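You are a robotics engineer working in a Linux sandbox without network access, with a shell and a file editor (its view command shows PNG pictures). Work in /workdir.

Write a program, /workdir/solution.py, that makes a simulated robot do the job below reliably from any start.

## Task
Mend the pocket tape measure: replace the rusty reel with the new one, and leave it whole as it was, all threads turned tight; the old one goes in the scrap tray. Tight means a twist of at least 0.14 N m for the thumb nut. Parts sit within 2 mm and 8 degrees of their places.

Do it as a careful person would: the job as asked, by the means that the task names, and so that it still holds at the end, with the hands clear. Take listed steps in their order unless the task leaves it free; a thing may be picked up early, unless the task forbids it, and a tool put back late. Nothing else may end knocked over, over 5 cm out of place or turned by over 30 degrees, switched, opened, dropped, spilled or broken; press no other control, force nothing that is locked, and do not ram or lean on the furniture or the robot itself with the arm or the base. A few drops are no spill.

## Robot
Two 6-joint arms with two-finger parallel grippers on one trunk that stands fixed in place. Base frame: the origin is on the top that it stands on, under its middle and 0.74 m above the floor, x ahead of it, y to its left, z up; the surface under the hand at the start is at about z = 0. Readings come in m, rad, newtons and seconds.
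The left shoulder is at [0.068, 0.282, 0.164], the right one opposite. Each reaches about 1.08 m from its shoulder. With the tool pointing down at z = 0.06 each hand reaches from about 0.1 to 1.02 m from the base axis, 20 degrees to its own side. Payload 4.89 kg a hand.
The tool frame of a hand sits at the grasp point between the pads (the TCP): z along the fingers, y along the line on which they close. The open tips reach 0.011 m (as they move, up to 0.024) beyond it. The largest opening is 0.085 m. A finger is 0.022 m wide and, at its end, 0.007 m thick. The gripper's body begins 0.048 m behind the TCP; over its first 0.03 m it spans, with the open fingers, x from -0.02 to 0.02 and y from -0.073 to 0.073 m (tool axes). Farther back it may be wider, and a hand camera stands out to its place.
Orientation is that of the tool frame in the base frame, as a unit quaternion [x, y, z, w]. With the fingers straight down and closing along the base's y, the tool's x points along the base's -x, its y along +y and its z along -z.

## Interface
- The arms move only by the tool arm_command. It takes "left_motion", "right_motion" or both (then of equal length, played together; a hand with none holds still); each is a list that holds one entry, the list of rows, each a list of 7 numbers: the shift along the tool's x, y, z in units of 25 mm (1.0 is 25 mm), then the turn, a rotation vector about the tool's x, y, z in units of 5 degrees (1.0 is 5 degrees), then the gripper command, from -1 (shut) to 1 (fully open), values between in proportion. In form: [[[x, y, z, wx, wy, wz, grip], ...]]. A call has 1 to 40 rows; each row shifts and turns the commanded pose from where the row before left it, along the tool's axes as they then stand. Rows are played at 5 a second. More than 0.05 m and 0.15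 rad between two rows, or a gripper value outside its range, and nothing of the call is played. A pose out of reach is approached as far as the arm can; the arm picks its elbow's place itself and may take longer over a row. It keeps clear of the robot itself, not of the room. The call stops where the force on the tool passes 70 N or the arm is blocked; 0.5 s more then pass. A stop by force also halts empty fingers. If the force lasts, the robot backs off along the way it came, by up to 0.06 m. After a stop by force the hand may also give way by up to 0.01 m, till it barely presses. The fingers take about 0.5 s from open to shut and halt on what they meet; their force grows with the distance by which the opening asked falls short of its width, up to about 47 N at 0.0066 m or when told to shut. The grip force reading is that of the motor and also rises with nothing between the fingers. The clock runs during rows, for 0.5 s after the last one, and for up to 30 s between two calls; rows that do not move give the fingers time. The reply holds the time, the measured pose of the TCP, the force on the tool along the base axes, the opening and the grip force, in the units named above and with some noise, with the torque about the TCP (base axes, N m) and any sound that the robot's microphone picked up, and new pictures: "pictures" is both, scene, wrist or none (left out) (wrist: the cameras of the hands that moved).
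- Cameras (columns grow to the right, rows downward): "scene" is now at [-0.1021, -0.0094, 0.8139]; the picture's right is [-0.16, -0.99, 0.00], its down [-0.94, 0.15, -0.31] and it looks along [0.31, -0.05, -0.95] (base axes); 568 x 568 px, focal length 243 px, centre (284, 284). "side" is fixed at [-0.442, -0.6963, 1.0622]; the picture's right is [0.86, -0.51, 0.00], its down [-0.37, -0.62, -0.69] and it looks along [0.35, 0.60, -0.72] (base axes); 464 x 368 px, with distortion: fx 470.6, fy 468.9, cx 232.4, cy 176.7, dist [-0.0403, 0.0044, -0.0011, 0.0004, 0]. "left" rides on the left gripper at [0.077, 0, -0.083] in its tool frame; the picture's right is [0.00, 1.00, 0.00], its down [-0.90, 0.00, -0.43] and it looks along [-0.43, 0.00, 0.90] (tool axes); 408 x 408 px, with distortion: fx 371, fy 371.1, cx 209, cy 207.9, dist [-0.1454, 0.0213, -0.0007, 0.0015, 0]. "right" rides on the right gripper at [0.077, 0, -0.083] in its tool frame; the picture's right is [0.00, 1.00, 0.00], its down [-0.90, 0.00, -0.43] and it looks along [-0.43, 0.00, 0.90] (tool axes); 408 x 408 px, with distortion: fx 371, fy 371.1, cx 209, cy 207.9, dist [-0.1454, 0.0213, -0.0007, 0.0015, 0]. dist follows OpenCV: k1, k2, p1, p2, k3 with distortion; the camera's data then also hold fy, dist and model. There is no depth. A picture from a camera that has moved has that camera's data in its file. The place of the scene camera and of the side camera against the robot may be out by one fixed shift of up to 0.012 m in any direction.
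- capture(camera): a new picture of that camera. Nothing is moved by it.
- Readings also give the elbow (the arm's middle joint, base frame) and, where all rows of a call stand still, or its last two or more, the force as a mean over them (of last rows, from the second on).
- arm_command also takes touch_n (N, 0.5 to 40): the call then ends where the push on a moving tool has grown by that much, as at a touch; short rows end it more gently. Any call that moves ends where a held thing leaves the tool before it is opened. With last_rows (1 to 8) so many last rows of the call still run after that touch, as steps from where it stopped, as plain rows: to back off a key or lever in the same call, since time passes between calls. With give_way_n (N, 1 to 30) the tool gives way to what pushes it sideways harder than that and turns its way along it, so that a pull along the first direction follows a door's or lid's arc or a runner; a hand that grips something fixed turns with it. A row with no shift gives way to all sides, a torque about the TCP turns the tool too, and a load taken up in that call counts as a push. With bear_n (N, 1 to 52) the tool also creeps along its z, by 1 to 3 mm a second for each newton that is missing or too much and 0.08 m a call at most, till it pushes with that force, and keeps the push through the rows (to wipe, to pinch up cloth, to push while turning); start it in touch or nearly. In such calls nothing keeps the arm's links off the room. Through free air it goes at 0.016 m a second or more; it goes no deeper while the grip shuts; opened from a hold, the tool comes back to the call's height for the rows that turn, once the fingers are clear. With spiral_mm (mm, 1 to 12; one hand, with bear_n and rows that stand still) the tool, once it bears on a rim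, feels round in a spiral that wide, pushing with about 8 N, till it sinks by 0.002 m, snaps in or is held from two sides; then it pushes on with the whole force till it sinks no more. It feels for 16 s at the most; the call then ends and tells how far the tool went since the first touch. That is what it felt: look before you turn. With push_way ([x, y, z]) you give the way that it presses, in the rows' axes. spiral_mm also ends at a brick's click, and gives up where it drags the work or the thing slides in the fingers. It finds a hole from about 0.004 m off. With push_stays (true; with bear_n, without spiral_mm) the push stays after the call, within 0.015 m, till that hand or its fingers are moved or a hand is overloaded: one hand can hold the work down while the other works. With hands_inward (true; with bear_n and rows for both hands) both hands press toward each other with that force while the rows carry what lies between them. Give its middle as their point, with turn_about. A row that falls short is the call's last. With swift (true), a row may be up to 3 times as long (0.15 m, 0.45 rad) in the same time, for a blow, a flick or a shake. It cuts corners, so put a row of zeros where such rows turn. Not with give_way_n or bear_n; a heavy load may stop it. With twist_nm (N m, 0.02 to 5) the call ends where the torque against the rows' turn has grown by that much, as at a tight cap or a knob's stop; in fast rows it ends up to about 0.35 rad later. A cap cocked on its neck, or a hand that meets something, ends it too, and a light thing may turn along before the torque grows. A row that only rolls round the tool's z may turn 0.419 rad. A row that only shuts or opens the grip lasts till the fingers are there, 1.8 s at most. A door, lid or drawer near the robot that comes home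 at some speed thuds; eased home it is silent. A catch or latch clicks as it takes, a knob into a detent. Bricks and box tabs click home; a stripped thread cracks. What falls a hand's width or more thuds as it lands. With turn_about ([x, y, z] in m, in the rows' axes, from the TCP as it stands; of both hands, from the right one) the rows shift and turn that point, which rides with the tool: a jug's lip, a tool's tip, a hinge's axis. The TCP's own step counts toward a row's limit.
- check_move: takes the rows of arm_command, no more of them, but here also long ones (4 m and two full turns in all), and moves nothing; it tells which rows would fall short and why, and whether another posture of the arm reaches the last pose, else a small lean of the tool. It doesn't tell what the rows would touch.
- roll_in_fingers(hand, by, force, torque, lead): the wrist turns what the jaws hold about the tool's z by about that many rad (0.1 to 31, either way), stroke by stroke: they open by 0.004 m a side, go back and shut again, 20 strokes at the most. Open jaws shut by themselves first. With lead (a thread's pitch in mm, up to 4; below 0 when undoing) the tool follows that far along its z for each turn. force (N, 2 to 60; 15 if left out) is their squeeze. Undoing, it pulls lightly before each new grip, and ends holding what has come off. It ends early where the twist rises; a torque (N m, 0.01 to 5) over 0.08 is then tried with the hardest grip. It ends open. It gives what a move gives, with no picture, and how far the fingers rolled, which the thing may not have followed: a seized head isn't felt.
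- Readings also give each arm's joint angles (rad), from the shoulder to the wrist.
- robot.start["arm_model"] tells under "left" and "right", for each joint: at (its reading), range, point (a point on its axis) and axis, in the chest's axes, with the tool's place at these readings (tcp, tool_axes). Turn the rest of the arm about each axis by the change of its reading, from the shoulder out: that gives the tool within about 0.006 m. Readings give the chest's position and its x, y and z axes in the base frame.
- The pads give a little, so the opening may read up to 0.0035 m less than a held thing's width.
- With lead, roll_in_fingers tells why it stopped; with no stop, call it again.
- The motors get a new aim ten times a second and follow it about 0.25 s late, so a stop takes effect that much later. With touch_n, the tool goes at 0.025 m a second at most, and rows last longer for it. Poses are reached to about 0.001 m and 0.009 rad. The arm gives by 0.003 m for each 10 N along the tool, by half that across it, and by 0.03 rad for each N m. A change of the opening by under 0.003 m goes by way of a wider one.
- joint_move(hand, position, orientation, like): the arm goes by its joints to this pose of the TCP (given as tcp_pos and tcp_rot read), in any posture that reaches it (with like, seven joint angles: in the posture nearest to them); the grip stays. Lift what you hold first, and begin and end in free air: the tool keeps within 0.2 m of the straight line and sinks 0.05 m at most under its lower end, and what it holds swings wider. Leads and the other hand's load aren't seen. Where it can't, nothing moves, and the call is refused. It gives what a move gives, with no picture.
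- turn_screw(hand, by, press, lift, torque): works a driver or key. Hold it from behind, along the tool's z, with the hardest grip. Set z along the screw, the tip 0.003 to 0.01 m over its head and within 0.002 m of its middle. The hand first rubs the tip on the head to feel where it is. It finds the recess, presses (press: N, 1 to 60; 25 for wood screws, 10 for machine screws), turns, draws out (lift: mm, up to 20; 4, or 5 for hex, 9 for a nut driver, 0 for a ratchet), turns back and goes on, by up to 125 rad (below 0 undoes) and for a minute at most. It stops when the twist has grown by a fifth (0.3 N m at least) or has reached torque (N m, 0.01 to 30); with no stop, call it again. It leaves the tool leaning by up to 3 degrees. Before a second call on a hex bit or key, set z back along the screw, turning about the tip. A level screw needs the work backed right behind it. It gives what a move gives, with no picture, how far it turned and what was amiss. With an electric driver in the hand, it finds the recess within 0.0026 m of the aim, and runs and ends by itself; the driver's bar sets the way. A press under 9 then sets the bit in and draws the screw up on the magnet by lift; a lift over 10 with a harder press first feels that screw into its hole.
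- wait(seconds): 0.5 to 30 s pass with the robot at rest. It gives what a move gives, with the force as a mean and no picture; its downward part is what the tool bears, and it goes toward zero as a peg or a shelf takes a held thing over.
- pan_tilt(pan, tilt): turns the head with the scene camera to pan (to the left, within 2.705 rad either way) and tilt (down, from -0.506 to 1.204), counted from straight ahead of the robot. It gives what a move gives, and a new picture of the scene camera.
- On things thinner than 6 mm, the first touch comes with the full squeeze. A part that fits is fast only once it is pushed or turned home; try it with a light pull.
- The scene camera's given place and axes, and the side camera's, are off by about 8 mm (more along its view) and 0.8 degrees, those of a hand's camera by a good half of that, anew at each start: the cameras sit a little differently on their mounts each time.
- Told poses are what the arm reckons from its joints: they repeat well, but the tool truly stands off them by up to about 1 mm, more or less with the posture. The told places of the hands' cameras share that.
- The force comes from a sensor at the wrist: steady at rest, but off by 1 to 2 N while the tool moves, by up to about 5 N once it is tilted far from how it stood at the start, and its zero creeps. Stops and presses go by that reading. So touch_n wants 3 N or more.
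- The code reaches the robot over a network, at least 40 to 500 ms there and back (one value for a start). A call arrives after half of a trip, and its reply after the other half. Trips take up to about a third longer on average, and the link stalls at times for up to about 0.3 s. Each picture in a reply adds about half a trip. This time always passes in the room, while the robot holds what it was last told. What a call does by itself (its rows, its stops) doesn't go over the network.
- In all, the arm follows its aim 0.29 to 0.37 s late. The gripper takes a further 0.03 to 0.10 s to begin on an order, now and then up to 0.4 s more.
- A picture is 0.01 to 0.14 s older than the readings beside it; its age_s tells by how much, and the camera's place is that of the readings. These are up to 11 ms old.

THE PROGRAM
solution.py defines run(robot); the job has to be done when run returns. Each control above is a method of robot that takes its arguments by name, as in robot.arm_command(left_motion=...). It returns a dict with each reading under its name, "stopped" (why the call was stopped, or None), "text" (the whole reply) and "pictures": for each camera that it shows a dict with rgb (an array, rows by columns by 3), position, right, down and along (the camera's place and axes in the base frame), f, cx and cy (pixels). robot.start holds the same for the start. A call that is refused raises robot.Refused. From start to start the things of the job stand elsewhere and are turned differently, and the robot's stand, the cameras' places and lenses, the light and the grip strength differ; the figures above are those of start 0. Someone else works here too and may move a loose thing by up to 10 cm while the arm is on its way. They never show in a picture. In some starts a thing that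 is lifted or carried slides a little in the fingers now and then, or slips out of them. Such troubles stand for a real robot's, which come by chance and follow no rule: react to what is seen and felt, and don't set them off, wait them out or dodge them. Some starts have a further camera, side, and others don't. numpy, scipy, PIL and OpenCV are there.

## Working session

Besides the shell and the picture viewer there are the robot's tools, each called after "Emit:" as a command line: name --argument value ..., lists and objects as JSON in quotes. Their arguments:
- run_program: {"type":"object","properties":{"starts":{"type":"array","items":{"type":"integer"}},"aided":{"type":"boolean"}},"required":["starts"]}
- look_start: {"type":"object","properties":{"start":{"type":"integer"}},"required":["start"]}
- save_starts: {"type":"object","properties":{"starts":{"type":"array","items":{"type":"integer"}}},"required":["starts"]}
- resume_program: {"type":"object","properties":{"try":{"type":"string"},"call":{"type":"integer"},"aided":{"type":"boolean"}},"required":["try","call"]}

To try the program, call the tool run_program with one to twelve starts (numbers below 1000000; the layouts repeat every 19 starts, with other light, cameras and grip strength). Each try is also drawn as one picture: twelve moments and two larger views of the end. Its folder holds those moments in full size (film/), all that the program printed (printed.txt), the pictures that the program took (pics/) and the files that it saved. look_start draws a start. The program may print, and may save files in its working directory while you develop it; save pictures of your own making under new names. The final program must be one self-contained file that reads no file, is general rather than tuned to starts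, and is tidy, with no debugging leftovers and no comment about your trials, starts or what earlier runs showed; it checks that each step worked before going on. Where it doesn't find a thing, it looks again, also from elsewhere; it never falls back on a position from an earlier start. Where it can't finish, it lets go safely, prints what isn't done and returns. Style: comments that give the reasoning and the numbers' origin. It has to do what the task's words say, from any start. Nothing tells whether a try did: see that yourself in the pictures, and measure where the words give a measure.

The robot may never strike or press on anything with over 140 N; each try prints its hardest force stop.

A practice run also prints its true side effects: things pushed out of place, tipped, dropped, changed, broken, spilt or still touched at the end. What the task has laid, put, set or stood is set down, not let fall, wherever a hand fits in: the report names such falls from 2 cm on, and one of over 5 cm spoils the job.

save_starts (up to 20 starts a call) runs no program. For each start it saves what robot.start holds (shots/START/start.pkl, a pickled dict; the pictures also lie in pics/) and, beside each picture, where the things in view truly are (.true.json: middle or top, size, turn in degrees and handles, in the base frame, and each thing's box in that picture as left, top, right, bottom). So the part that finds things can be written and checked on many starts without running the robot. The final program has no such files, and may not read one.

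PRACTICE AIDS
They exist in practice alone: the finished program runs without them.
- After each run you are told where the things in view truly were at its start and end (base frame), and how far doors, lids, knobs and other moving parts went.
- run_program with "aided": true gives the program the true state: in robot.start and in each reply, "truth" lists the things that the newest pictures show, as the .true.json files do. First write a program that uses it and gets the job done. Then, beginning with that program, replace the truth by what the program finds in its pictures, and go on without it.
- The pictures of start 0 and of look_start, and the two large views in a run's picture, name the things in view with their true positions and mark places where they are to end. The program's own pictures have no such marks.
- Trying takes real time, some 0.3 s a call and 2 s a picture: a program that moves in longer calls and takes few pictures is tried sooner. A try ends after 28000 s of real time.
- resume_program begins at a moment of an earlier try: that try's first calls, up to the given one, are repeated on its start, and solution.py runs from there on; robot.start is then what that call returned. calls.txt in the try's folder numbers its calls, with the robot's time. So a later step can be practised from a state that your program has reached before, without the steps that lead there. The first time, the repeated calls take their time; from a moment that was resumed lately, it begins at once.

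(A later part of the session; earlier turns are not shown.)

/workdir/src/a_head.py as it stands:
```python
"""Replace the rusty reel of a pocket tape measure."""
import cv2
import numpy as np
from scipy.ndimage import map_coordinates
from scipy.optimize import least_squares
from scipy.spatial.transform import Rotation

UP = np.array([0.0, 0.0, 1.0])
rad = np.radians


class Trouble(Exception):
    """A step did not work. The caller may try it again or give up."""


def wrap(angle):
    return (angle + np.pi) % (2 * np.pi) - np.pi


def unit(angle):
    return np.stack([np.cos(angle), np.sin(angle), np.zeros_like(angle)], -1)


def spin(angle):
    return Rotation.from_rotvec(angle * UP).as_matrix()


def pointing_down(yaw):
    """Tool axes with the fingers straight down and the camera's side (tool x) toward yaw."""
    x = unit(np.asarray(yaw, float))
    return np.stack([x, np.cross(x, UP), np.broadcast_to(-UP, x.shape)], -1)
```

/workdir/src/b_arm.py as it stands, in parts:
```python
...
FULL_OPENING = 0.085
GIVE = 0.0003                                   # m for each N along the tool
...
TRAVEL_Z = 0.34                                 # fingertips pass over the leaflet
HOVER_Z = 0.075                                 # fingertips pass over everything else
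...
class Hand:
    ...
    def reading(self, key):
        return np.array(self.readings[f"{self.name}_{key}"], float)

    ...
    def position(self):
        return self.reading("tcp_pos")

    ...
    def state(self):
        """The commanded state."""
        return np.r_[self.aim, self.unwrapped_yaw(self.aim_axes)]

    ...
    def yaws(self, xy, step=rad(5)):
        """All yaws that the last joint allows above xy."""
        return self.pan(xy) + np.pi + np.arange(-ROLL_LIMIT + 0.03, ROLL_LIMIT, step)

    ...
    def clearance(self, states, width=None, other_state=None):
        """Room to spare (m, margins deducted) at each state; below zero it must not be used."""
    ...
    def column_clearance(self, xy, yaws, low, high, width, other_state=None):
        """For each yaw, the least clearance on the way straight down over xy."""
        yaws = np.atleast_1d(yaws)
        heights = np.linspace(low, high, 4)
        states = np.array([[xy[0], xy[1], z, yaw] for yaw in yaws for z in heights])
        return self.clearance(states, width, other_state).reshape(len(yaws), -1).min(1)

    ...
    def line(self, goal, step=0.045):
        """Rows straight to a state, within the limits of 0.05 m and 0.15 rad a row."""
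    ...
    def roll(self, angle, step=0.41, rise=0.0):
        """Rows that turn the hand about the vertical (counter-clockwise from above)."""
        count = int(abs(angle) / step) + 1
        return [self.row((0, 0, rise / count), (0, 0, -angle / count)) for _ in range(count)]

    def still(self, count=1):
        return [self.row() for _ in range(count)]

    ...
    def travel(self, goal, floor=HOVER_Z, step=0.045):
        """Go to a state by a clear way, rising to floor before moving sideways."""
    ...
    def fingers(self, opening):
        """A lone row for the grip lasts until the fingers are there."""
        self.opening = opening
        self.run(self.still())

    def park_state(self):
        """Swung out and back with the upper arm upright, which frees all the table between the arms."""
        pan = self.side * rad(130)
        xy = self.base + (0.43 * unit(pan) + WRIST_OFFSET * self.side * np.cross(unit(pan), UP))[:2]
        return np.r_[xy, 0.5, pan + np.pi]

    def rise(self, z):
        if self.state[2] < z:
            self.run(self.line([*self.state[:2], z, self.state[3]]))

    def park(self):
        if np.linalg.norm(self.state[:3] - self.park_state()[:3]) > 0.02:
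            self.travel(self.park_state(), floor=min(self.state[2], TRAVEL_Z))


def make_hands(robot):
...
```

```bash
cd /workdir; cat dev/proxy.py; cat dev/lib0.py; cat dev/cam0.py; cat dev/mont.py; cat /tmp/g.py; nproc; free -g
```

```text
import pickle, time, traceback
class Proxy:
    """Development only: records every call and reply."""
    def __init__(s, robot):
        s._r = robot; s.start = robot.start; s.Refused = robot.Refused; s.log = [('start', {}, robot.start)]; s.truth = {}; s.clock = 0
        s._take(robot.start)
    def _take(s, rep):
        s.clock = rep.get('clock', s.clock)
        for t in rep.get('truth') or []:
            if 'centre' in t: s.truth[t['name']] = t
    def __getattr__(s, name):
        def f(**kw):
            rep = getattr(s._r, name)(**kw); s.log.append((name, kw, rep)); s._take(rep); return rep
        return f
    def save(s): pickle.dump(s.log, open('log.pkl', 'wb'))
_run = run
def run(robot):
    global PROXY
    PROXY = Proxy(robot)
    try: _run(PROXY)
    except BaseException: traceback.print_exc(); print(traceback.format_exc())
    finally: PROXY.save()
import numpy as np, cv2, pickle, time
from scipy.spatial.transform import Rotation as Rot
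np.set_printoptions(precision=1, suppress=True, linewidth=200)

def down(yaw):
    """tool down, with tool x (camera side) pointing to azimuth yaw"""
    c, s = np.cos(yaw), np.sin(yaw)
    return np.array([[c, s, 0], [s, -c, 0], [0, 0, -1.]])

class Dev:
    def __init__(s, robot):
        s.r = robot; s.st = dict(robot.start); s.grip = {'left': 1., 'right': 1.}; s.log = []
        s.truth = {}; s.watch = ['tape measure case', 'thumb nut']
        s.take(robot.start)
    def take(s, rep, tag=None):
        for k, v in rep.items(): s.st[k] = v
        tr = rep.get('truth')
        if tr:
            for t in (tr if isinstance(tr, list) else tr.get('things', [])): s.truth[t['name']] = t
        if tag:
            s.log.append((tag, {k: v for k, v in rep.items()}))
        return rep
    def save(s): pickle.dump(s.log, open('log.pkl', 'wb'))
    def pose(s, h):
        return np.array(s.st[h + '_tcp_pos'], float), Rot.from_quat(s.st[h + '_tcp_rot']).as_matrix()
    def show(s, h, tag=''):
        p, R = s.pose(h)
        t = s.truth
        tr = ' '.join(f"{k[-4:]}:{t[k]['yaw']:.0f}/{t[k]['centre'][2]*1000:.0f}" for k in s.watch if k in t)
        print(f"[{s.st['clock']:.0f}] {tag} {h[0]} {p*1000} y{np.degrees(np.arctan2(R[1,0],R[0,0])):.1f} F{s.st[h+'_wrist_force']} Mz{s.st[h+'_moment'][2]} w{s.st[h+'_width']*1000:.1f} {tr} {s.st.get('stopped') or ''}")
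    def rows(s, h, p1, R1, step=0.04, ang=0.14, frm=None):
        p0, R0 = frm or s.pose(h)
        w = Rot.from_matrix(R0.T @ R1).as_rotvec()
        n = int(max(1, np.ceil(np.linalg.norm(p1 - p0) / step), np.ceil(np.linalg.norm(w) / ang)))
        out = []; R = R0
        for i in range(n):
            out.append(list(R.T @ (p1 - p0) / n / 0.025) + list(np.degrees(w / n) / 5) + [s.grip[h]])
            R = R @ Rot.from_rotvec(w / n).as_matrix()
        return [[float(x) for x in r] for r in out]
    def cmd(s, h, rows, tag='', **kw):
        for i in range(0, len(rows), 40):
            rep = s.take(s.r.arm_command(**{h + '_motion': [rows[i:i + 40]]}, **kw))
            if rep['stopped']: break
        s.show(h, tag)
        return rep
    def go(s, h, p, R=None, step=0.04, ang=0.14, tag='go', still=1, **kw):
        if R is None: R = s.pose(h)[1]
        rows = s.rows(h, np.array(p, float), R, step, ang) + [[0] * 6 + [s.grip[h]]] * still
        return s.cmd(h, rows, tag, **kw)
    def fingers(s, h, g, n=2):
        s.grip[h] = g
        return s.cmd(h, [[0] * 6 + [g]] * n, 'fingers')
    def cap(s, cam, tag='cap'):
        rep = s.r.capture(camera=cam)
        s.take(rep)
        s.log.append((tag, dict(s.st, pictures=rep['pictures'])))
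        return rep['pictures'][cam]
import numpy as np, cv2, pickle
def KD(p):
    return np.array([[p['f'],0,p['cx']],[0,p.get('fy',p['f']),p['cy']],[0,0,1.]]), np.array(p.get('dist',np.zeros(5)),float)
def proj(p,X):
    X=np.atleast_2d(X).astype(float); R=np.array([p['right'],p['down'],p['along']]); K,D=KD(p)
    return cv2.projectPoints((X-p['position'])@R.T,np.zeros(3),np.zeros(3),K,D)[0][:,0]
def ortho(p,c,z,half=0.045,res=0.0001,yaw=0):
    g=np.arange(-half,half,res); u,v=np.meshgrid(g,-g); cs,sn=np.cos(yaw),np.sin(yaw)
    X=np.stack([c[0]+cs*u-sn*v,c[1]+sn*u+cs*v,np.full_like(u,z)],-1)
    R=np.array([p['right'],p['down'],p['along']]); Y=(X-p['position'])@R.T
    x,y=Y[...,0]/Y[...,2],Y[...,1]/Y[...,2]; K,D=KD(p); r2=x*x+y*y; k=1+D[0]*r2+D[1]*r2*r2
    xd=x*k+2*D[2]*x*y+D[3]*(r2+2*x*x); yd=y*k+D[2]*(r2+2*y*y)+2*D[3]*x*y
    return cv2.remap(p['rgb'],(K[0,0]*xd+K[0,2]).astype('f4'),(K[1,1]*yd+K[1,2]).astype('f4'),cv2.INTER_CUBIC)
import sys,cv2,numpy as np,glob,os
def montage(files,out='/tmp/m.png',cols=3,size=500):
    ims=[]
    for f in files:
        im=cv2.imread(f) if isinstance(f,str) else f
        s=size/max(im.shape[:2]); im=cv2.resize(im,None,fx=s,fy=s,interpolation=cv2.INTER_CUBIC)
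        c=np.zeros((size,size,3),np.uint8); c[:im.shape[0],:im.shape[1]]=im[:size,:size]
        if isinstance(f,str): cv2.putText(c,os.path.basename(f),(3,14),0,.5,(0,255,255),1)
        ims.append(c)
    while len(ims)%cols: ims.append(ims[0]*0)
    cv2.imwrite(out,np.vstack([np.hstack(ims[i:i+cols]) for i in range(0,len(ims),cols)]))
if __name__=='__main__':
    montage(sys.argv[3:],cols=int(sys.argv[1]),size=int(sys.argv[2]))
import sys; sys.path.insert(0,'/workdir/dev')
from cam0 import *; from mont import montage
from scipy.spatial.transform import Rotation as Rot
from scipy.optimize import least_squares
from scipy.ndimage import map_coordinates
np.set_printoptions(precision=4,suppress=True,linewidth=200)
L=pickle.load(open('/workdir/runs/008_start9/log.pkl','rb'))
P=[e[1]['pictures']['right'] for e in L]
def fixed(p,f):
    R=np.array([p['right'],p['down'],p['along']]).T; q=dict(p); q['position']=p['position']+R@f[:3]
    R=R@Rot.from_rotvec(f[3:]).as_matrix(); q['right'],q['down'],q['along']=R.T; return q
t=np.linspace(0,2*np.pi,60,endpoint=False); U=np.c_[np.cos(t),np.sin(t),0*t]
# view, object index, radius index, z, channel (falling outward)
W=np.array([1,0,-1.]); B=np.array([0,0,1.]); G=np.ones(3)/3
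obs=[(i,0,0,.025,W) for i in(1,2,3)]+[(6,1,0,.014,W)]+[(i,2,1,.021,-W) for i in(7,8,9,10)]+[(i,3,1,.018,B) for i in(17,18,19)]+[(i,3,2,.018,-G) for i in(17,18,19)]
x=np.r_[np.zeros(6),.1855,-.0075,.11,-.06,.1855,-.0075,.2434,.1095,.0235,.0145,.0043]
x[2]=.009
def pts(x,o): return np.r_[x[6+2*o[1]:8+2*o[1]],o[3]]+U*x[14+o[2]]
def search(p,X,N,ch,k):
    u=proj(p,X); n=proj(p,X+N*1e-3)-u; T=proj(p,X+np.cross(N,[0,0,1])*1e-3)-u; T/=np.linalg.norm(T,axis=1)[:,None]
    n-=T*(n*T).sum(1)[:,None]; n/=np.linalg.norm(n,axis=1)[:,None]
    s=np.arange(-k,k+.01,.25); S=u[:,None]+n[:,None]*s[:,None]
    im=cv2.GaussianBlur(p['rgb'].astype('f4')@ch.astype('f4'),(0,0),.8)
    g=-np.gradient(map_coordinates(im,[S[...,1],S[...,0]],order=3),axis=1)
    return u+n*s[g.argmax(1)][:,None],n
for k in(16,12,8,4,3,2):
    M=[search(fixed(P[o[0]],x[:6]),pts(x,o),U,o[4],min(k,6) if o[2]==2 else k) for o in obs]
    def res(x): return np.concatenate([((proj(fixed(P[o[0]],x[:6]),pts(x,o))-m)*n).sum(1) for o,(m,n) in zip(obs,M)]+[x[:6]/[.01,.01,.01,.01,.01,.01]])
    r=least_squares(res,x,loss='cauchy',f_scale=k/6,x_scale=1e-3); x=r.x
    print(k,np.median(abs(r.fun)),x*1000)
print([round(float(np.median(abs(a))),2) for a in r.fun[:-6].reshape(len(obs),-1)])
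np.save('/tmp/fix.npy',x)
ims=[]
for i,c,z,yaw in [(2,x[6:8],.025,-87),(4,x[6:8]+[0,-.0004],.0697,-87),(13,x[6:8],.013,-87),(16,x[6:8],.013,-87),(14,x[6:8],.003,-87),(19,x[12:14],.018,-138)]:
    im=np.ascontiguousarray(ortho(fixed(P[i],x[:6]),c,z,half=.042,res=.00014,yaw=np.radians(yaw))[...,::-1])
    for k in range(-8,9):
        for j in range(-8,9): cv2.drawMarker(im,(int(300+k*5/.14),int(300+j*5/.14)),(0,255,0),0,20 if not(k or j) else 7 if k%2==0 and j%2==0 else 1,1)
    ims.append(im)
montage(ims,cols=3,size=600)
2
               total        used        free      shared  buff/cache   available
Mem:               3           0           3           0           0           3
Swap:              0           0           0
```

```bash
cd /workdir; cat shots/0/pics/000_scene.true.json | head -120; ls shots/0 shots/0/pics; ls runs/008_start9 runs/008_start9/pics | head -60; cat dev/e7.py dev/e6.py
```

```text
{"time_s": 0.0, "things": [{"name": "tape measure case", "centre": [0.111, 0.011, 0.017], "size": [0.06, 0.058, 0.034], "yaw": -125.0, "tilt": 0, "foot_top_z": [0.0, 0.034]}, {"name": "new reel", "centre": [0.04, 0.202, 0.013], "size": [0.061, 0.052, 0.018], "yaw": 64.0, "tilt": 0, "foot_top_z": [0.004, 0.022], "box": [204, 318, 220, 338]}, {"name": "tape measure cover", "centre": [0.111, 0.011, 0.018], "size": [0.06, 0.058, 0.014], "yaw": -125.0, "tilt": 0, "foot_top_z": [0.011, 0.025], "box": [257, 289, 275, 305]}, {"name": "thumb nut", "centre": [0.112, 0.012, 0.031], "size": [0.02, 0.02, 0.011], "yaw": -125.0, "tilt": 0, "foot_top_z": [0.025, 0.036], "box": [262, 294, 269, 301]}, {"name": "scrap tray", "top": [-0.006, -0.217, 0.004], "size": [0.12, 0.12], "yaw": -73.0}, {"name": "pocket tape measure leaflet", "centre": [0.298, -0.026, 0.133], "size": [0.42, 0.193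, 0.265], "yaw": -100.0, "tilt": 0, "foot_top_z": [0.0, 0.265], "box": [187, 186, 343, 274]}]}shots/0:
pics
start.pkl

shots/0/pics:
000_left.json
000_left.png
000_left.true.json
000_right.json
000_right.png
000_right.true.json
000_scene.json
000_scene.png
000_scene.true.json
000_side.json
000_side.png
000_side.true.json
runs/008_start9:
calls.txt
film
film.png
log.pkl
pics
printed.txt
solution.py

runs/008_start9/pics:
109_right.json
109_right.png
111_right.json
111_right.png
114_right.json
114_right.png
117_right.json
117_right.png
120_right.json
120_right.png
123_right.json
123_right.png
128_right.json
128_right.png
131_right.json
131_right.png
133_right.json
133_right.png
135_right.json
135_right.png
140_right.json
140_right.png
143_right.json
143_right.png
150_right.json
150_right.png
152_right.json
152_right.png
155_right.json
155_right.png
157_right.json
157_right.png
159_right.json
159_right.png
161_right.json
161_right.png
164_right.json
164_right.png
166_right.json
166_right.png
def run(robot):
    d = Dev(robot); d.watch = []
    D = lambda y: down(np.radians(y))
    for h in ('left', 'right'):
        p, R = d.pose(h); d.go(h, [p[0] - 0.03, p[1], 0.36], still=0)
    d.go('left', [0.33, 0.66, 0.36], D(-150))
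    d.go('right', [0.22, -0.1, 0.36], D(-150))
    d.go('right', [0.22, -0.1, 0.15], D(-150))
    h = 'right'
    rng = np.random.default_rng(1); out = []
    for i in range(150):
        t = np.array([rng.uniform(-0.05, 0.2), rng.uniform(-0.33, 0.4), rng.uniform(0.03, 0.12)]); y = rng.uniform(-290, 10)
        p0, R0 = d.pose(h)
        mid = np.array([0.22, np.clip(t[1], -0.2, 0.3), t[2]])
        rows = d.rows(h, mid, D(y), step=0.2, ang=0.5); k = len(rows)
        rows += d.rows(h, t, D(y), step=0.01, frm=(mid, D(y)))
        try: rep = robot.check_move(right_motion=[rows[:40]])
        except robot.Refused as e: print(e); continue
        out.append((p0, R0, rows[:40], rep['text']))
    pickle.dump((out, {k: v for k, v in d.st.items() if k != 'pictures'}), open('checks.pkl', 'wb'))
    d.go('right', [0.22, -0.1, 0.07], D(-150), still=0)
    def rd(tag):
        p, R = d.pose(h); print(tag, np.round(p * 1000, 1), np.round(R[:2, 2] * 1000), round(np.degrees(np.arctan2(R[1,0],R[0,0])), 1))
    d.show = lambda h, tag='': rd(tag)
    for i in range(3): d.take(robot.wait(seconds=0.5)); rd('wait')
    Rz = D(-150)
    def step(v, n=1, still=0):
        r = [float(x) for x in Rz.T @ np.array(v) / 25 / n]
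        d.cmd(h, [r + [0, 0, 0, 1]] * n + [[0] * 6 + [1]] * still, str(v))
    for v in [(.3, 0, 0)] * 4 + [(-.3, 0, 0)] * 4 + [(0, .3, 0)] * 4 + [(0, -.3, 0)] * 4 + [(0, 0, -1)] * 3 + [(0, 0, 3)]: step(v)
    for v in [(0, 0, -20), (0, 0, 20), (30, 0, 0), (-30, 0, 0), (0, 30, 0), (0, -30, 0)]: step(v, 4, 1)
    d.cap('scene'); d.cap('side')
    d.save()
def run(robot):
    d = Dev(robot)
    d.watch = ['tape measure case', 'tape measure cover', 'rusty reel', 'thumb nut']
    h = 'right'
    d.grip[h] = -1
    n = np.array([0.1855, -0.0075])
    D = lambda y: down(np.radians(y))
    def views(z=0.07, ys=(-42, -132, 138)):
        for y in ys:
            d.go(h, [n[0], n[1], z], D(y), ang=0.14); d.cap(h, 'view')
    d.go(h, [0.27, -0.07, 0.08], D(-42))
    d.go(h, [0.27, -0.07, 0.032])
    d.go(h, [0.27, -0.07, 0.022], touch_n=3, step=0.002)
    d.fingers(h, -0.3)
    d.go(h, [0.27, -0.07, 0.08]); d.cap(h, 'nut')
    d.grip[h] = 1
    views(ys=(-42, -132))
    d.grip[h] = 0.75
    d.go(h, [n[0], n[1], 0.035], step=0.01)
    d.fingers(h, -1); d.cap(h, 'hold cover')
    d.go(h, [n[0], n[1], 0.045], step=0.002)
    d.go(h, [n[0], n[1], 0.08], step=0.01); d.cap(h, 'hold cover')
    d.go(h, [0.11, -0.06, 0.08]); d.cap(h, 'hold cover')
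    d.go(h, [0.11, -0.06, 0.03])
    d.go(h, [0.11, -0.06, 0.018], touch_n=3, step=0.002)
    d.fingers(h, 0.75)
    d.go(h, [0.11, -0.06, 0.08]); d.cap(h, 'cover')
    d.grip[h] = 1
    views()
    d.go(h, [n[0], n[1], 0.07], D(-132))
    d.grip[h] = 0.5
    d.go(h, [n[0], n[1], 0.0375], step=0.01)
    d.fingers(h, -1); d.cap(h, 'hold reel')
    d.go(h, [n[0], n[1], 0.05], step=0.002)
    d.go(h, [n[0], n[1], 0.09], step=0.01); d.cap(h, 'hold reel')
    d.go(h, [0.177, -0.176, 0.09])
    d.go(h, [0.177, -0.176, 0.045])
    d.go(h, [0.177, -0.176, 0.03], touch_n=3, step=0.002)
    d.fingers(h, 0.5)
    d.go(h, [0.177, -0.176, 0.09]); d.cap(h, 'tray')
    d.grip[h] = 1
    views(ys=(138, -132, -42, 48))
    n = np.array([0.24, 0.112])
    views(ys=(-42, -132, 138))
    d.save()
```

View /workdir/start0/pics/000_side.png

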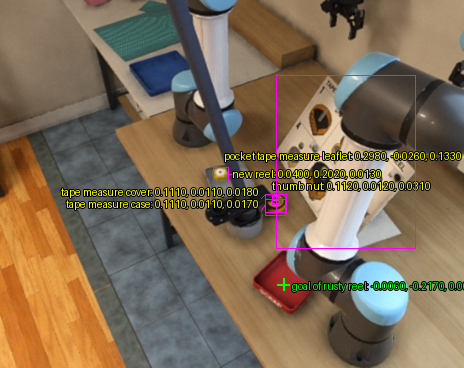

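```bash
cd /workdir/dev; python3 mont.py 5 300 ../runs/008_start9/pics/*_right.png; for s in 0 1 2 3 4 5 6 7 8 9 10 11 12 13 14 15 16 17 18; do python3 - <<E
import json,glob,pickle
T={}
for f in glob.glob('/workdir/shots/$s/pics/*.true.json'):
    for t in json.load(open(f))['things']: T[t['name']]=t
st=pickle.load(open('/workdir/shots/$s/start.pkl','rb'))
def g(n):
    t=T.get(n)
    if not t: return '-'
    c=t.get('centre') or t.get('top'); return '(%.3f,%.3f,%.3f %d)'%(c[0],c[1],c[2],t['yaw'])
print($s,'case',g('tape measure case'),'reel',g('new reel'),'tray',g('scrap tray'),'leaf',g('pocket tape measure leaflet'),[k for k in T if k not in('tape measure case','new reel','scrap tray','pocket tape measure leaflet','thumb nut','tape measure cover','rusty reel')], list(st['pictures']))
E
done
```

```text
0 case (0.111,0.011,0.017 -125) reel (0.040,0.202,0.013 64) tray (-0.006,-0.217,0.004 -73) leaf (0.298,-0.026,0.133 -100) [] ['scene', 'right', 'left', 'side']
1 case (0.130,0.106,0.017 -145) reel (0.253,0.226,0.009 102) tray (0.156,-0.105,0.013 -104) leaf (0.414,0.060,0.133 -94) ['blue tray'] ['scene', 'right', 'left', 'side']
2 case (0.167,-0.080,0.017 -92) reel (0.064,0.273,0.013 -45) tray (0.030,-0.173,0.004 -100) leaf (0.383,0.049,0.133 -91) [] ['scene', 'right', 'left', 'side']
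3 case (0.125,-0.030,0.017 42) reel (0.024,-0.107,0.009 67) tray (0.028,0.182,0.004 64) leaf - [] ['scene', 'right', 'left', 'side']
4 case (0.199,0.024,0.017 -74) reel (0.234,0.156,0.009 -34) tray (0.068,-0.188,0.004 -103) leaf (0.411,0.066,0.133 -87) [] ['scene', 'right', 'left', 'side']
5 case (0.136,0.026,0.017 -75) reel (0.206,0.122,0.009 -30) tray (0.108,-0.170,0.004 -80) leaf (0.406,0.002,0.133 -101) [] ['scene', 'right', 'left', 'side']
6 case (0.240,0.034,0.017 -69) reel (0.225,0.133,0.009 30) tray (0.091,-0.149,0.004 -116) leaf (0.427,0.079,0.133 -97) [] ['scene', 'right', 'left', 'side']
7 case (0.050,0.126,0.017 -85) reel (0.172,0.068,0.009 -151) tray (0.114,-0.127,0.004 -104) leaf (0.372,0.120,0.133 -89) ['refill tray'] ['scene', 'right', 'left', 'side']
8 case (0.251,0.077,0.017 -92) reel (0.088,0.265,0.013 -102) tray (0.132,0.010,0.004 92) leaf (0.426,-0.053,0.133 -89) ['blue tray'] ['scene', 'right', 'left', 'side']
9 case (0.185,-0.008,0.017 -136) reel (0.235,0.107,0.009 -138) tray (0.177,-0.176,0.004 -64) leaf (0.436,0.001,0.133 -93) [] ['scene', 'right', 'left', 'side']
10 case (0.146,0.025,0.017 -122) reel (0.246,-0.016,0.009 -144) tray (0.078,-0.170,0.004 -120) leaf (0.419,0.063,0.133 -86) [] ['scene', 'right', 'left', 'side']
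11 case (0.244,0.129,0.017 -137) reel (0.179,0.346,0.009 49) tray (0.080,-0.194,0.004 -101) leaf (0.428,-0.089,0.133 -83) [] ['scene', 'right', 'left', 'side']
12 case (0.140,0.042,0.017 -94) reel (0.253,0.023,0.009 -66) tray (0.129,-0.146,0.004 -74) leaf (0.419,0.152,0.133 -86) [] ['scene', 'right', 'left', 'side']
13 case (0.007,0.107,0.017 -39) reel (0.171,0.177,0.009 84) tray (0.044,-0.139,0.004 -89) leaf (0.367,0.089,0.133 -105) [] ['scene', 'right', 'left', 'side']
14 case (0.224,0.129,0.017 -122) reel (0.234,-0.015,0.009 -161) tray (0.142,-0.169,0.004 -121) leaf (0.421,0.034,0.133 -92) [] ['scene', 'right', 'left', 'side']
15 case (0.228,0.094,0.017 -121) reel (0.110,0.208,0.013 -165) tray (0.126,-0.172,0.004 -80) leaf (0.403,0.045,0.133 -85) [] ['scene', 'right', 'left', 'side']
16 case (0.109,-0.023,0.017 -39) reel (0.042,0.148,0.013 -82) tray (0.056,-0.229,0.004 -118) leaf (0.331,0.039,0.133 -96) [] ['scene', 'right', 'left', 'side']
17 case (0.118,-0.012,0.017 -111) reel (0.097,0.128,0.013 -93) tray (0.064,-0.200,0.004 -81) leaf (0.425,0.093,0.133 -74) [] ['scene', 'right', 'left', 'side']
18 case (0.104,0.069,0.017 -104) reel (0.192,0.042,0.009 -80) tray (0.167,-0.123,0.004 -95) leaf (0.429,0.009,0.133 -102) [] ['scene', 'right', 'left', 'side']
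```

View /tmp/m.png

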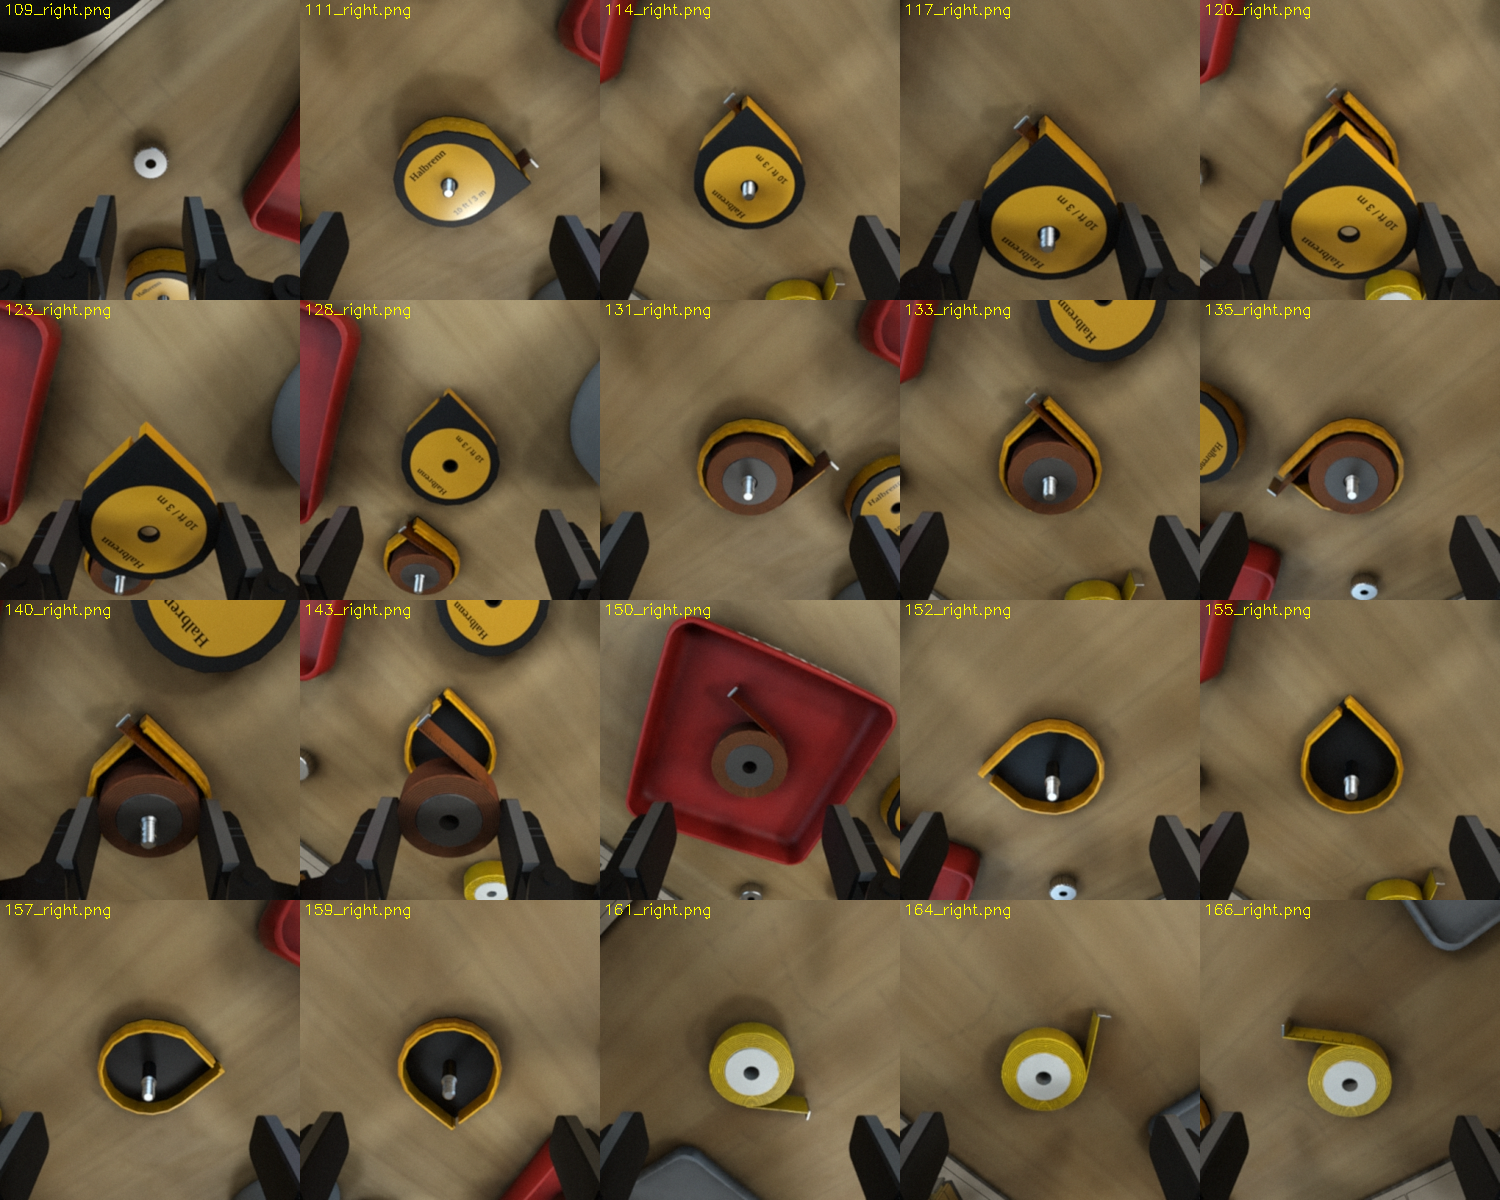

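```bash
cd /workdir; cat > dev/e8.py <<'E'
import json
def T(name):
    t = PROXY.truth[name]; return np.array(t['centre'][:2]), rad(t['yaw'])
def longest(ok):
    best = (0, 0); s = None
    for i, v in enumerate(list(ok) + [False]):
        if v and s is None: s = i
        if not v and s is not None:
            if i - s > best[1] - best[0]: best = (s, i)
            s = None
    return best
def run(robot):
    np.set_printoptions(precision=3, suppress=True, linewidth=200)
    left, right = make_hands(robot)
    hands = (left, right)
    for h in hands: h.rise(TRAVEL_Z + 0.02)
    left.park()
    print('parked', PROXY.clock, left.position, left.reading('joint angles'))
    for xy in ((0.2, -0.2), (0.22, 0.08)):
        ys = right.yaws(xy); y = ys[np.argmin(abs(wrap(ys + np.pi / 2)))]
        print('survey clearance', right.clearance([[*xy, TRAVEL_Z, y]], FULL_OPENING))
        right.travel([*xy, TRAVEL_Z, y], floor=TRAVEL_Z); robot.capture(camera='right')
    robot.capture(camera='scene')
    print('surveyed', PROXY.clock, list(PROXY.truth))
    lf = PROXY.truth.get('pocket tape measure leaflet')
    if lf:
        for h in hands: h.leaflet = np.r_[lf['centre'][:2], rad(lf['yaw'])]
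    def best_hand(xy, width, low):
        out = []
        for h in hands:
            ys = h.yaws(xy); a, b = longest(h.column_clearance(xy, ys, low, HOVER_Z, width, h.other.park_state()) > 0)
            out.append((b - a + (3 if h is right else 0), h, ys[a:b]))
        return max(out, key=lambda o: o[0])[1:]
    def views(h, xy, ys):
        h.other.park()
        mid = (ys[0] + ys[-1]) / 2; half = min((ys[-1] - ys[0]) / 2, rad(80))
        for z, y in ((0.15, mid), (HOVER_Z, mid - half), (HOVER_Z, mid), (HOVER_Z, mid + half)):
            if h.clearance([[*xy, z, y]], FULL_OPENING)[0] < 0: print('skip view', z, np.degrees(y)); continue
            h.travel([*xy, z, y]); robot.capture(camera=h.name)
    for name in ('new reel', 'tape measure case'):
        xy, yaw = T(name)
        h, ys = best_hand(xy, FULL_OPENING, HOVER_Z)
        print(name, h.name, np.degrees(ys[[0, -1]]) if len(ys) else None, PROXY.clock)
        if len(ys): views(h, xy, ys)
    xy, _ = T('thumb nut')
    ys = h.yaws(xy); a, b = longest(h.column_clearance(xy, ys, 0.047, HOVER_Z, 0.03) > 0); ys = ys[a:b]
    _, ny = T('thumb nut')
    h.opening = 0.03
    def show(tag):
        robot.capture(camera=h.name)
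        c, n = PROXY.truth['tape measure case'], PROXY.truth['thumb nut']
        print(tag, f"t{PROXY.clock:.0f} z{h.position[2]*1000:.1f} F{h.reading('wrist_force')} Mz{h.reading('moment')[2]:.3f} w{h.width*1000:.1f} g{h.reading('grasp_force')} yaw{np.degrees(h.state[3]):.0f} case{c['yaw']} rel{(n['yaw']-c['yaw']+180)%360-180}")
    y0 = ys[-1] - (ys[-1] - ny) % rad(45)
    h.travel([*xy, 0.0535, y0]); h.fingers(0); show('grip')
    h.run(h.roll(-rad(25), 0.1) , bear_n=11); show('11N')
    h.run(h.roll(rad(8), 0.1) + h.still(2), bear_n=11); show('11N back')
    h.run(h.still(8), bear_n=50); show('50N')
    h.run(h.roll(-rad(55), 0.1), bear_n=50); show('50N turned')
    h.run(h.still(2), bear_n=50); show('50N still')
    h.aim = h.position - UP * GIVE * h.push
    h.fingers(0.03); h.rise(HOVER_Z); show('free')
    xy, ny = T('thumb nut'); y0 = ys[-1] - (ys[-1] - ny) % rad(45)
    h.travel([*xy, 0.052, y0]); h.fingers(0); show('grip')
    for i in range(4):
        print(h.run(h.line(h.state - [0, 0, (60 - h.push) * 0.00027, 0], 0.004) + h.still(2)), h.push)
        if h.push > 58: break
    print(h.run(h.roll(-rad(55), 0.1) + h.still(2))); show('60N turned')
    h.run(h.roll(rad(1), 0.1) + h.line(h.state + [0, 0, 0.018, 0], 0.006)); h.fingers(0.03); h.rise(HOVER_Z); show('free')
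E
cat src/a_head.py src/b_arm.py dev/e8.py dev/proxy.py > solution.py; python3 -c "import ast;ast.parse(open('solution.py').read())"
```

```text
(no output)
```

Emit:
run_program --starts '[0,3,7,8,11,16]' --aided true

```text
start 0: the program ran to its end; ended at 89 s after 53 calls; force stops 0; side effects: none; picture: runs/010_start0/film.png
truly, at the start (base frame, m): tape measure case middle [0.111, 0.011, 0.017], turned -125.0 degrees; new reel middle [0.04, 0.202, 0.013], turned 64.0 degrees; tape measure cover middle [0.111, 0.011, 0.018], turned -125.0 degrees; thumb nut middle [0.112, 0.012, 0.031], turned -125.0 degrees; scrap tray top [-0.006, -0.217, 0.004], turned -73.0 degrees; pocket tape measure leaflet middle [0.298, -0.026, 0.133], turned -100.0 degrees
truly, at the end (base frame, m): tape measure case middle [0.113, 0.017, 0.017], turned 132.0 degrees; new reel middle [0.054, 0.162, 0.013], turned 60.0 degrees; tape measure cover middle [0.113, 0.017, 0.018], turned 132.0 degrees; thumb nut middle [0.114, 0.016, 0.031], turned 110.0 degrees; scrap tray top [-0.006, -0.217, 0.004], turned -73.0 degrees; refill tray middle [0.049, 0.166, 0.006], turned -103.0 degrees; pocket tape measure leaflet middle [0.298, -0.026, 0.133], turned -100.0 degrees; scrap tray middle [-0.006, -0.217, 0.013], turned -73.0 degrees
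parked 8.0 [-0.114  0.835  0.499] [-2.272 -0.073  0.     1.244  1.171  1.567 -0.005]
survey clearance [0.141]
survey clearance [0.167]
surveyed 14.8 ['tape measure case', 'new reel', 'tape measure cover', 'thumb nut', 'pocket tape measure leaflet', 'scrap tray', 'rusty reel', 'refill tray']
new reel right [ 93.822 423.822] 14.8
tape measure case right [324.683 409.683] 30.4
grip t47 z53.6 F[-0.7 -0.3  1. ] Mz0.000 w20.1 g46.8 yaw370 case-125.0 rel0.0
11N t50 z53.5 F[ 0.4 -0.7 10.4] Mz0.090 w20.1 g46.9 yaw345 case-150.0 rel0.0
11N back t52 z53.5 F[-1.3 -0.3 10.2] Mz-0.050 w20.1 g46.4 yaw353 case-143.0 rel0.0
50N t55 z49.1 F[-1.8 -8.3 48.4] Mz0.050 w20.1 g46.8 yaw353 case-142.0 rel0.0
50N turned t59 z48.8 F[ 2.  -2.3 48.5] Mz0.390 w20.1 g47.0 yaw298 case-174.0 rel-23.0
50N still t61 z48.8 F[ 1.8 -2.7 51.4] Mz0.020 w20.1 g46.7 yaw298 case-174.0 rel-23.0
free t65 z71.1 F[-0.1 -1.3 -0.2] Mz0.020 w29.7 g0.1 yaw298 case-175.0 rel-22.0
grip t73 z51.4 F[0.  0.2 0.4] Mz0.000 w20.1 g46.9 yaw388 case-175.0 rel-22.0
None 37.4
None 53.7
None 59.4
None
60N turned t82 z48.8 F[ 0.9 -1.4 56.3] Mz0.190 w20.1 g47.3 yaw333 case132.0 rel-23.0
free t88 z74.3 F[-1.1  0.1 -0.3] Mz-0.010 w29.7 g0.1 yaw334 case132.0 rel-22.0

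start 3: the program ran to its end; ended at 82 s after 56 calls; force stops 0; side effects: none; picture: runs/010_start3/film.png
truly, at the start (base frame, m): tape measure case middle [0.125, -0.03, 0.017], turned 42.0 degrees; new reel middle [0.024, -0.107, 0.009], turned 67.0 degrees; tape measure cover middle [0.125, -0.03, 0.018], turned 42.0 degrees; thumb nut middle [0.124, -0.031, 0.031], turned 42.0 degrees; scrap tray top [0.028, 0.182, 0.004], turned 64.0 degrees
truly, at the end (base frame, m): tape measure case middle [0.127, -0.029, 0.017], turned -60.0 degrees; new reel middle [0.024, -0.107, 0.009], turned 67.0 degrees; tape measure cover middle [0.127, -0.029, 0.018], turned -60.0 degrees; thumb nut middle [0.127, -0.028, 0.031], turned -82.0 degrees; rusty reel middle [0.128, -0.037, 0.012], turned -59.0 degrees; scrap tray top [0.028, 0.182, 0.004], turned 64.0 degrees; scrap tray middle [0.028, 0.182, 0.013], turned 64.0 degrees; refill tray middle [0.054, -0.269, 0.006], turned 100.0 degrees; pocket tape measure leaflet middle [-0.188, -0.026, 0.133], turned 93.0 degrees
parked 7.4 [-0.114  0.835  0.501] [-2.271 -0.07   0.     1.234  1.161  1.573 -0.002]
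survey clearance [0.09]
survey clearance [0.167]
surveyed 13.1 ['tape measure case', 'new reel', 'tape measure cover', 'thumb nut', 'refill tray', 'rusty reel', 'scrap tray']
new reel right [130.806 415.806] 13.1
tape measure case right [ 95.142 235.142] 25.3
grip t50 z52.8 F[-0.6 -1.   0.5] Mz0.000 w20.0 g47.7 yaw222 case42.0 rel0.0
11N t52 z52.4 F[ 1.5 -0.7 10.7] Mz0.090 w20.0 g47.5 yaw197 case17.0 rel0.0
11N back t54 z52.3 F[-0.2  0.5 10.4] Mz-0.040 w20.0 g48.2 yaw205 case24.0 rel0.0
50N t56 z49.4 F[-1.6 -6.5 51.5] Mz-0.040 w20.0 g47.5 yaw205 case24.0 rel0.0
50N turned t59 z49.3 F[ 2.1 -1.2 50. ] Mz0.350 w20.0 g47.8 yaw150 case-7.0 rel-22.0
50N still t60 z49.3 F[ 2.5 -0.2 50.1] Mz0.080 w20.0 g48.1 yaw150 case-7.0 rel-23.0
free t63 z70.8 F[ 0.5 -0.3 -0.3] Mz-0.020 w29.5 g0.1 yaw150 case-7.0 rel-23.0
grip t68 z50.9 F[ 0.2 -0.1  0.1] Mz0.010 w20.0 g48.1 yaw195 case-7.0 rel-23.0
None 41.0
None 54.3
None 57.0
None 59.0
None
60N turned t78 z49.2 F[ 1.5 -3.1 58.5] Mz0.210 w20.0 g47.4 yaw140 case-60.0 rel-23.0
free t82 z74.0 F[ 0.8 -0.1  0.1] Mz0.000 w29.5 g0.0 yaw141 case-60.0 rel-22.0

start 7: the program ran to its end; ended at 44 s after 22 calls; force stops 0; side effects: none; picture: runs/010_start7/film.png
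truly, at the start (base frame, m): tape measure case middle [0.05, 0.126, 0.017], turned -85.0 degrees; new reel middle [0.172, 0.068, 0.009], turned -151.0 degrees; tape measure cover middle [0.05, 0.126, 0.018], turned -85.0 degrees; thumb nut middle [0.05, 0.127, 0.031], turned -85.0 degrees; scrap tray top [0.114, -0.127, 0.004], turned -104.0 degrees; pocket tape measure leaflet middle [0.372, 0.12, 0.133], turned -89.0 degrees; refill tray middle [0.045, 0.284, 0.006], turned -77.0 degrees
truly, at the end (base frame, m): tape measure case middle [0.05, 0.126, 0.017], turned -85.0 degrees; new reel middle [0.172, 0.068, 0.009], turned -151.0 degrees; tape measure cover middle [0.05, 0.126, 0.018], turned -85.0 degrees; thumb nut middle [0.05, 0.127, 0.031], turned -85.0 degrees; scrap tray top [0.114, -0.127, 0.004], turned -104.0 degrees
parked 7.2 [-0.114  0.835  0.499] [-2.272 -0.073  0.     1.243  1.166  1.567 -0.003]
survey clearance [0.141]
survey clearance [0.167]
surveyed 13.4 ['tape measure case', 'new reel', 'tape measure cover', 'thumb nut', 'pocket tape measure leaflet', 'refill tray', 'scrap tray', 'rusty reel']
new reel right [ 75.966 405.966] 13.4
tape measure case left [-50.435 279.565] 26.5
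Traceback (most recent call last):
  File "solution.py", line 433, in run
    try: _run(PROXY)
         ~~~~^^^^^^^
  File "solution.py", line 389, in run
    if len(ys): views(h, xy, ys)
                ~~~~~^^^^^^^^^^^
  File "solution.py", line 380, in views
    h.other.park()
    ~~~~~~~~~~~~^^
  File "solution.py", line 332, in park
    self.travel(self.park_state(), floor=min(self.state[2], TRAVEL_Z))
    ~~~~~~~~~~~^^^^^^^^^^^^^^^^^^^^^^^^^^^^^^^^^^^^^^^^^^^^^^^^^^^^^^^
  File "solution.py", line 313, in travel
    raise Trouble(f"the {self.name} hand did not arrive ({stopped})")
<run_path>.Trouble: the right hand did not arrive (None)
Traceback (most recent call last):
  File "solution.py", line 433, in run
    try: _run(PROXY)
         ~~~~^^^^^^^
  File "solution.py", line 389, in run
    if len(ys): views(h, xy, ys)
                ~~~~~^^^^^^^^^^^
  File "solution.py", line 380, in views
    h.other.park()
    ~~~~~~~~~~~~^^
  File "solution.py", line 332, in park
    self.travel(self.park_state(), floor=min(self.state[2], TRAVEL_Z))
    ~~~~~~~~~~~^^^^^^^^^^^^^^^^^^^^^^^^^^^^^^^^^^^^^^^^^^^^^^^^^^^^^^^
  File "solution.py", line 313, in travel
    raise Trouble(f"the {self.name} hand did not arrive ({stopped})")
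<run_path>.Trouble: the right hand did not arrive (None)

start 8: the program ran to its end; ended at 83 s after 54 calls; force stops 0; side effects: none; picture: runs/010_start8/film.png
truly, at the start (base frame, m): tape measure case middle [0.251, 0.077, 0.017], turned -92.0 degrees; new reel middle [0.088, 0.265, 0.013], turned -102.0 degrees; tape measure cover middle [0.251, 0.077, 0.018], turned -92.0 degrees; thumb nut middle [0.251, 0.078, 0.031], turned -92.0 degrees; scrap tray top [0.132, 0.01, 0.004], turned 92.0 degrees; pocket tape measure leaflet middle [0.426, -0.053, 0.133], turned -89.0 degrees; blue tray middle [0.213, 0.833, 0.015], turned -90.0 degrees
truly, at the end (base frame, m): tape measure case middle [0.252, 0.081, 0.017], turned 167.0 degrees; new reel middle [0.088, 0.265, 0.013], turned -102.0 degrees; tape measure cover middle [0.252, 0.081, 0.018], turned 167.0 degrees; thumb nut middle [0.253, 0.081, 0.031], turned 144.0 degrees; rusty reel middle [0.246, 0.086, 0.012], turned 167.0 degrees; scrap tray top [0.132, 0.01, 0.004], turned 92.0 degrees; scrap tray middle [0.132, 0.01, 0.013], turned 92.0 degrees; pocket tape measure leaflet middle [0.426, -0.053, 0.133], turned -89.0 degrees; refill tray middle [0.116, 0.244, 0.006], turned -108.0 degrees
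parked 6.9 [-0.114  0.836  0.5  ] [-2.269 -0.07   0.     1.237  1.166  1.571  0.005]
survey clearance [0.096]
survey clearance [0.071]
surveyed 12.9 ['tape measure case', 'new reel', 'tape measure cover', 'thumb nut', 'pocket tape measure leaflet', 'blue tray', 'scrap tray', 'rusty reel', 'refill tray']
new reel right [195.803 365.803] 12.9
tape measure case right [ 68.817 398.817] 26.1
grip t45 z53.2 F[-0.3 -0.2  0.5] Mz0.020 w20.1 g39.6 yaw358 case-92.0 rel0.0
11N t47 z53.3 F[ 0.9  0.2 12.5] Mz0.090 w20.1 g39.6 yaw333 case-116.0 rel0.0
11N back t49 z53.3 F[0.7 1.8 9.3] Mz0.010 w20.1 g39.5 yaw341 case-109.0 rel0.0
50N t52 z48.8 F[-3.1 -5.7 49.1] Mz0.040 w20.1 g39.5 yaw341 case-109.0 rel0.0
50N turned t55 z49.0 F[ 0.7 -2.7 50.4] Mz0.370 w20.1 g40.0 yaw286 case-139.0 rel-23.0
50N still t56 z49.0 F[ 0.1 -2.1 50. ] Mz0.040 w20.1 g39.7 yaw286 case-140.0 rel-23.0
free t59 z68.9 F[0.1 0.2 0.2] Mz-0.030 w29.5 g0.1 yaw286 case-140.0 rel-23.0
grip t66 z49.7 F[ 0.9 -0.3  2.9] Mz-0.030 w20.1 g39.6 yaw377 case-141.0 rel-22.0
None 41.3
None 53.4
None 55.1
None 60.0
None
60N turned t76 z48.6 F[ 3.4 -2.1 57.9] Mz0.210 w20.1 g40.1 yaw322 case166.0 rel-23.0
free t83 z71.5 F[ 0.5 -0.1  0.4] Mz-0.030 w29.5 g0.0 yaw323 case167.0 rel-23.0

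start 11: the program ran to its end; ended at 18 s after 13 calls; force stops 0; side effects: none; picture: runs/010_start11/film.png
truly, at the start (base frame, m): tape measure case middle [0.244, 0.129, 0.017], turned -137.0 degrees; new reel middle [0.179, 0.346, 0.009], turned 49.0 degrees; tape measure cover middle [0.244, 0.129, 0.018], turned -137.0 degrees; thumb nut middle [0.245, 0.129, 0.031], turned -137.0 degrees; rusty reel middle [0.238, 0.126, 0.012], turned -137.0 degrees; scrap tray top [0.08, -0.194, 0.004], turned -101.0 degrees; pocket tape measure leaflet middle [0.428, -0.089, 0.133], turned -83.0 degrees
truly, at the end (base frame, m): tape measure case middle [0.244, 0.129, 0.017], turned -137.0 degrees; new reel middle [0.179, 0.346, 0.009], turned 49.0 degrees; tape measure cover middle [0.244, 0.129, 0.018], turned -137.0 degrees; thumb nut middle [0.245, 0.129, 0.031], turned -137.0 degrees; rusty reel middle [0.238, 0.126, 0.012], turned -137.0 degrees; refill tray middle [0.072, 0.192, 0.006], turned -100.0 degrees
parked 6.4 [-0.115  0.835  0.499] [-2.271 -0.072  0.     1.239  1.166  1.569 -0.005]
survey clearance [0.141]
survey clearance [0.167]
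surveyed 12.3 ['tape measure case', 'new reel', 'tape measure cover', 'thumb nut', 'rusty reel', 'pocket tape measure leaflet', 'scrap tray', 'refill tray']
new reel right [285.631 345.631] 12.3
Traceback (most recent call last):
  File "solution.py", line 433, in run
    try: _run(PROXY)
         ~~~~^^^^^^^
  File "solution.py", line 389, in run
    if len(ys): views(h, xy, ys)
                ~~~~~^^^^^^^^^^^
  File "solution.py", line 384, in views
    h.travel([*xy, z, y]); robot.capture(camera=h.name)
    ~~~~~~~~^^^^^^^^^^^^^
  File "solution.py", line 313, in travel
    raise Trouble(f"the {self.name} hand did not arrive ({stopped})")
<run_path>.Trouble: the right hand did not arrive (None)
Traceback (most recent call last):
  File "solution.py", line 433, in run
    try: _run(PROXY)
         ~~~~^^^^^^^
  File "solution.py", line 389, in run
    if len(ys): views(h, xy, ys)
                ~~~~~^^^^^^^^^^^
  File "solution.py", line 384, in views
    h.travel([*xy, z, y]); robot.capture(camera=h.name)
    ~~~~~~~~^^^^^^^^^^^^^
  File "solution.py", line 313, in travel
    raise Trouble(f"the {self.name} hand did not arrive ({stopped})")
<run_path>.Trouble: the right hand did not arrive (None)

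start 16: the program ran to its end; ended at 25 s after 12 calls; force stops 0; side effects: none; picture: runs/010_start16/film.png
truly, at the start (base frame, m): tape measure case middle [0.109, -0.023, 0.017], turned -39.0 degrees; new reel middle [0.042, 0.148, 0.013], turned -82.0 degrees; tape measure cover middle [0.109, -0.023, 0.018], turned -39.0 degrees; thumb nut middle [0.108, -0.022, 0.031], turned -39.0 degrees; scrap tray top [0.056, -0.229, 0.004], turned -118.0 degrees; pocket tape measure leaflet middle [0.331, 0.039, 0.133], turned -96.0 degrees
truly, at the end (base frame, m): tape measure case middle [0.109, -0.023, 0.017], turned -39.0 degrees; new reel middle [0.042, 0.148, 0.013], turned -82.0 degrees; tape measure cover middle [0.109, -0.023, 0.018], turned -39.0 degrees; thumb nut middle [0.108, -0.022, 0.031], turned -39.0 degrees; rusty reel middle [0.112, -0.029, 0.012], turned -39.0 degrees; scrap tray top [0.056, -0.229, 0.004], turned -118.0 degrees
parked 8.5 [-0.114  0.836  0.501] [-2.269 -0.073  0.     1.237  1.168  1.573 -0.003]
survey clearance [0.141]
survey clearance [0.167]
surveyed 14.9 ['tape measure case', 'new reel', 'tape measure cover', 'thumb nut', 'pocket tape measure leaflet', 'scrap tray', 'rusty reel', 'refill tray']
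new reel left [-49.927 280.073] 14.9
Traceback (most recent call last):
  File "solution.py", line 433, in run
    try: _run(PROXY)
         ~~~~^^^^^^^
  File "solution.py", line 389, in run
    if len(ys): views(h, xy, ys)
                ~~~~~^^^^^^^^^^^
  File "solution.py", line 380, in views
    h.other.park()
    ~~~~~~~~~~~~^^
  File "solution.py", line 332, in park
    self.travel(self.park_state(), floor=min(self.state[2], TRAVEL_Z))
    ~~~~~~~~~~~^^^^^^^^^^^^^^^^^^^^^^^^^^^^^^^^^^^^^^^^^^^^^^^^^^^^^^^
  File "solution.py", line 313, in travel
    raise Trouble(f"the {self.name} hand did not arrive ({stopped})")
<run_path>.Trouble: the right hand did not arrive (None)
Traceback (most recent call last):
  File "solution.py", line 433, in run
    try: _run(PROXY)
         ~~~~^^^^^^^
  File "solution.py", line 389, in run
    if len(ys): views(h, xy, ys)
                ~~~~~^^^^^^^^^^^
  File "solution.py", line 380, in views
    h.other.park()
    ~~~~~~~~~~~~^^
  File "solution.py", line 332, in park
    self.travel(self.park_state(), floor=min(self.state[2], TRAVEL_Z))
    ~~~~~~~~~~~^^^^^^^^^^^^^^^^^^^^^^^^^^^^^^^^^^^^^^^^^^^^^^^^^^^^^^^
  File "solution.py", line 313, in travel
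    raise Trouble(f"the {self.name} hand did not arrive ({stopped})")
<run_path>.Trouble: the right hand did not arrive (None)
```

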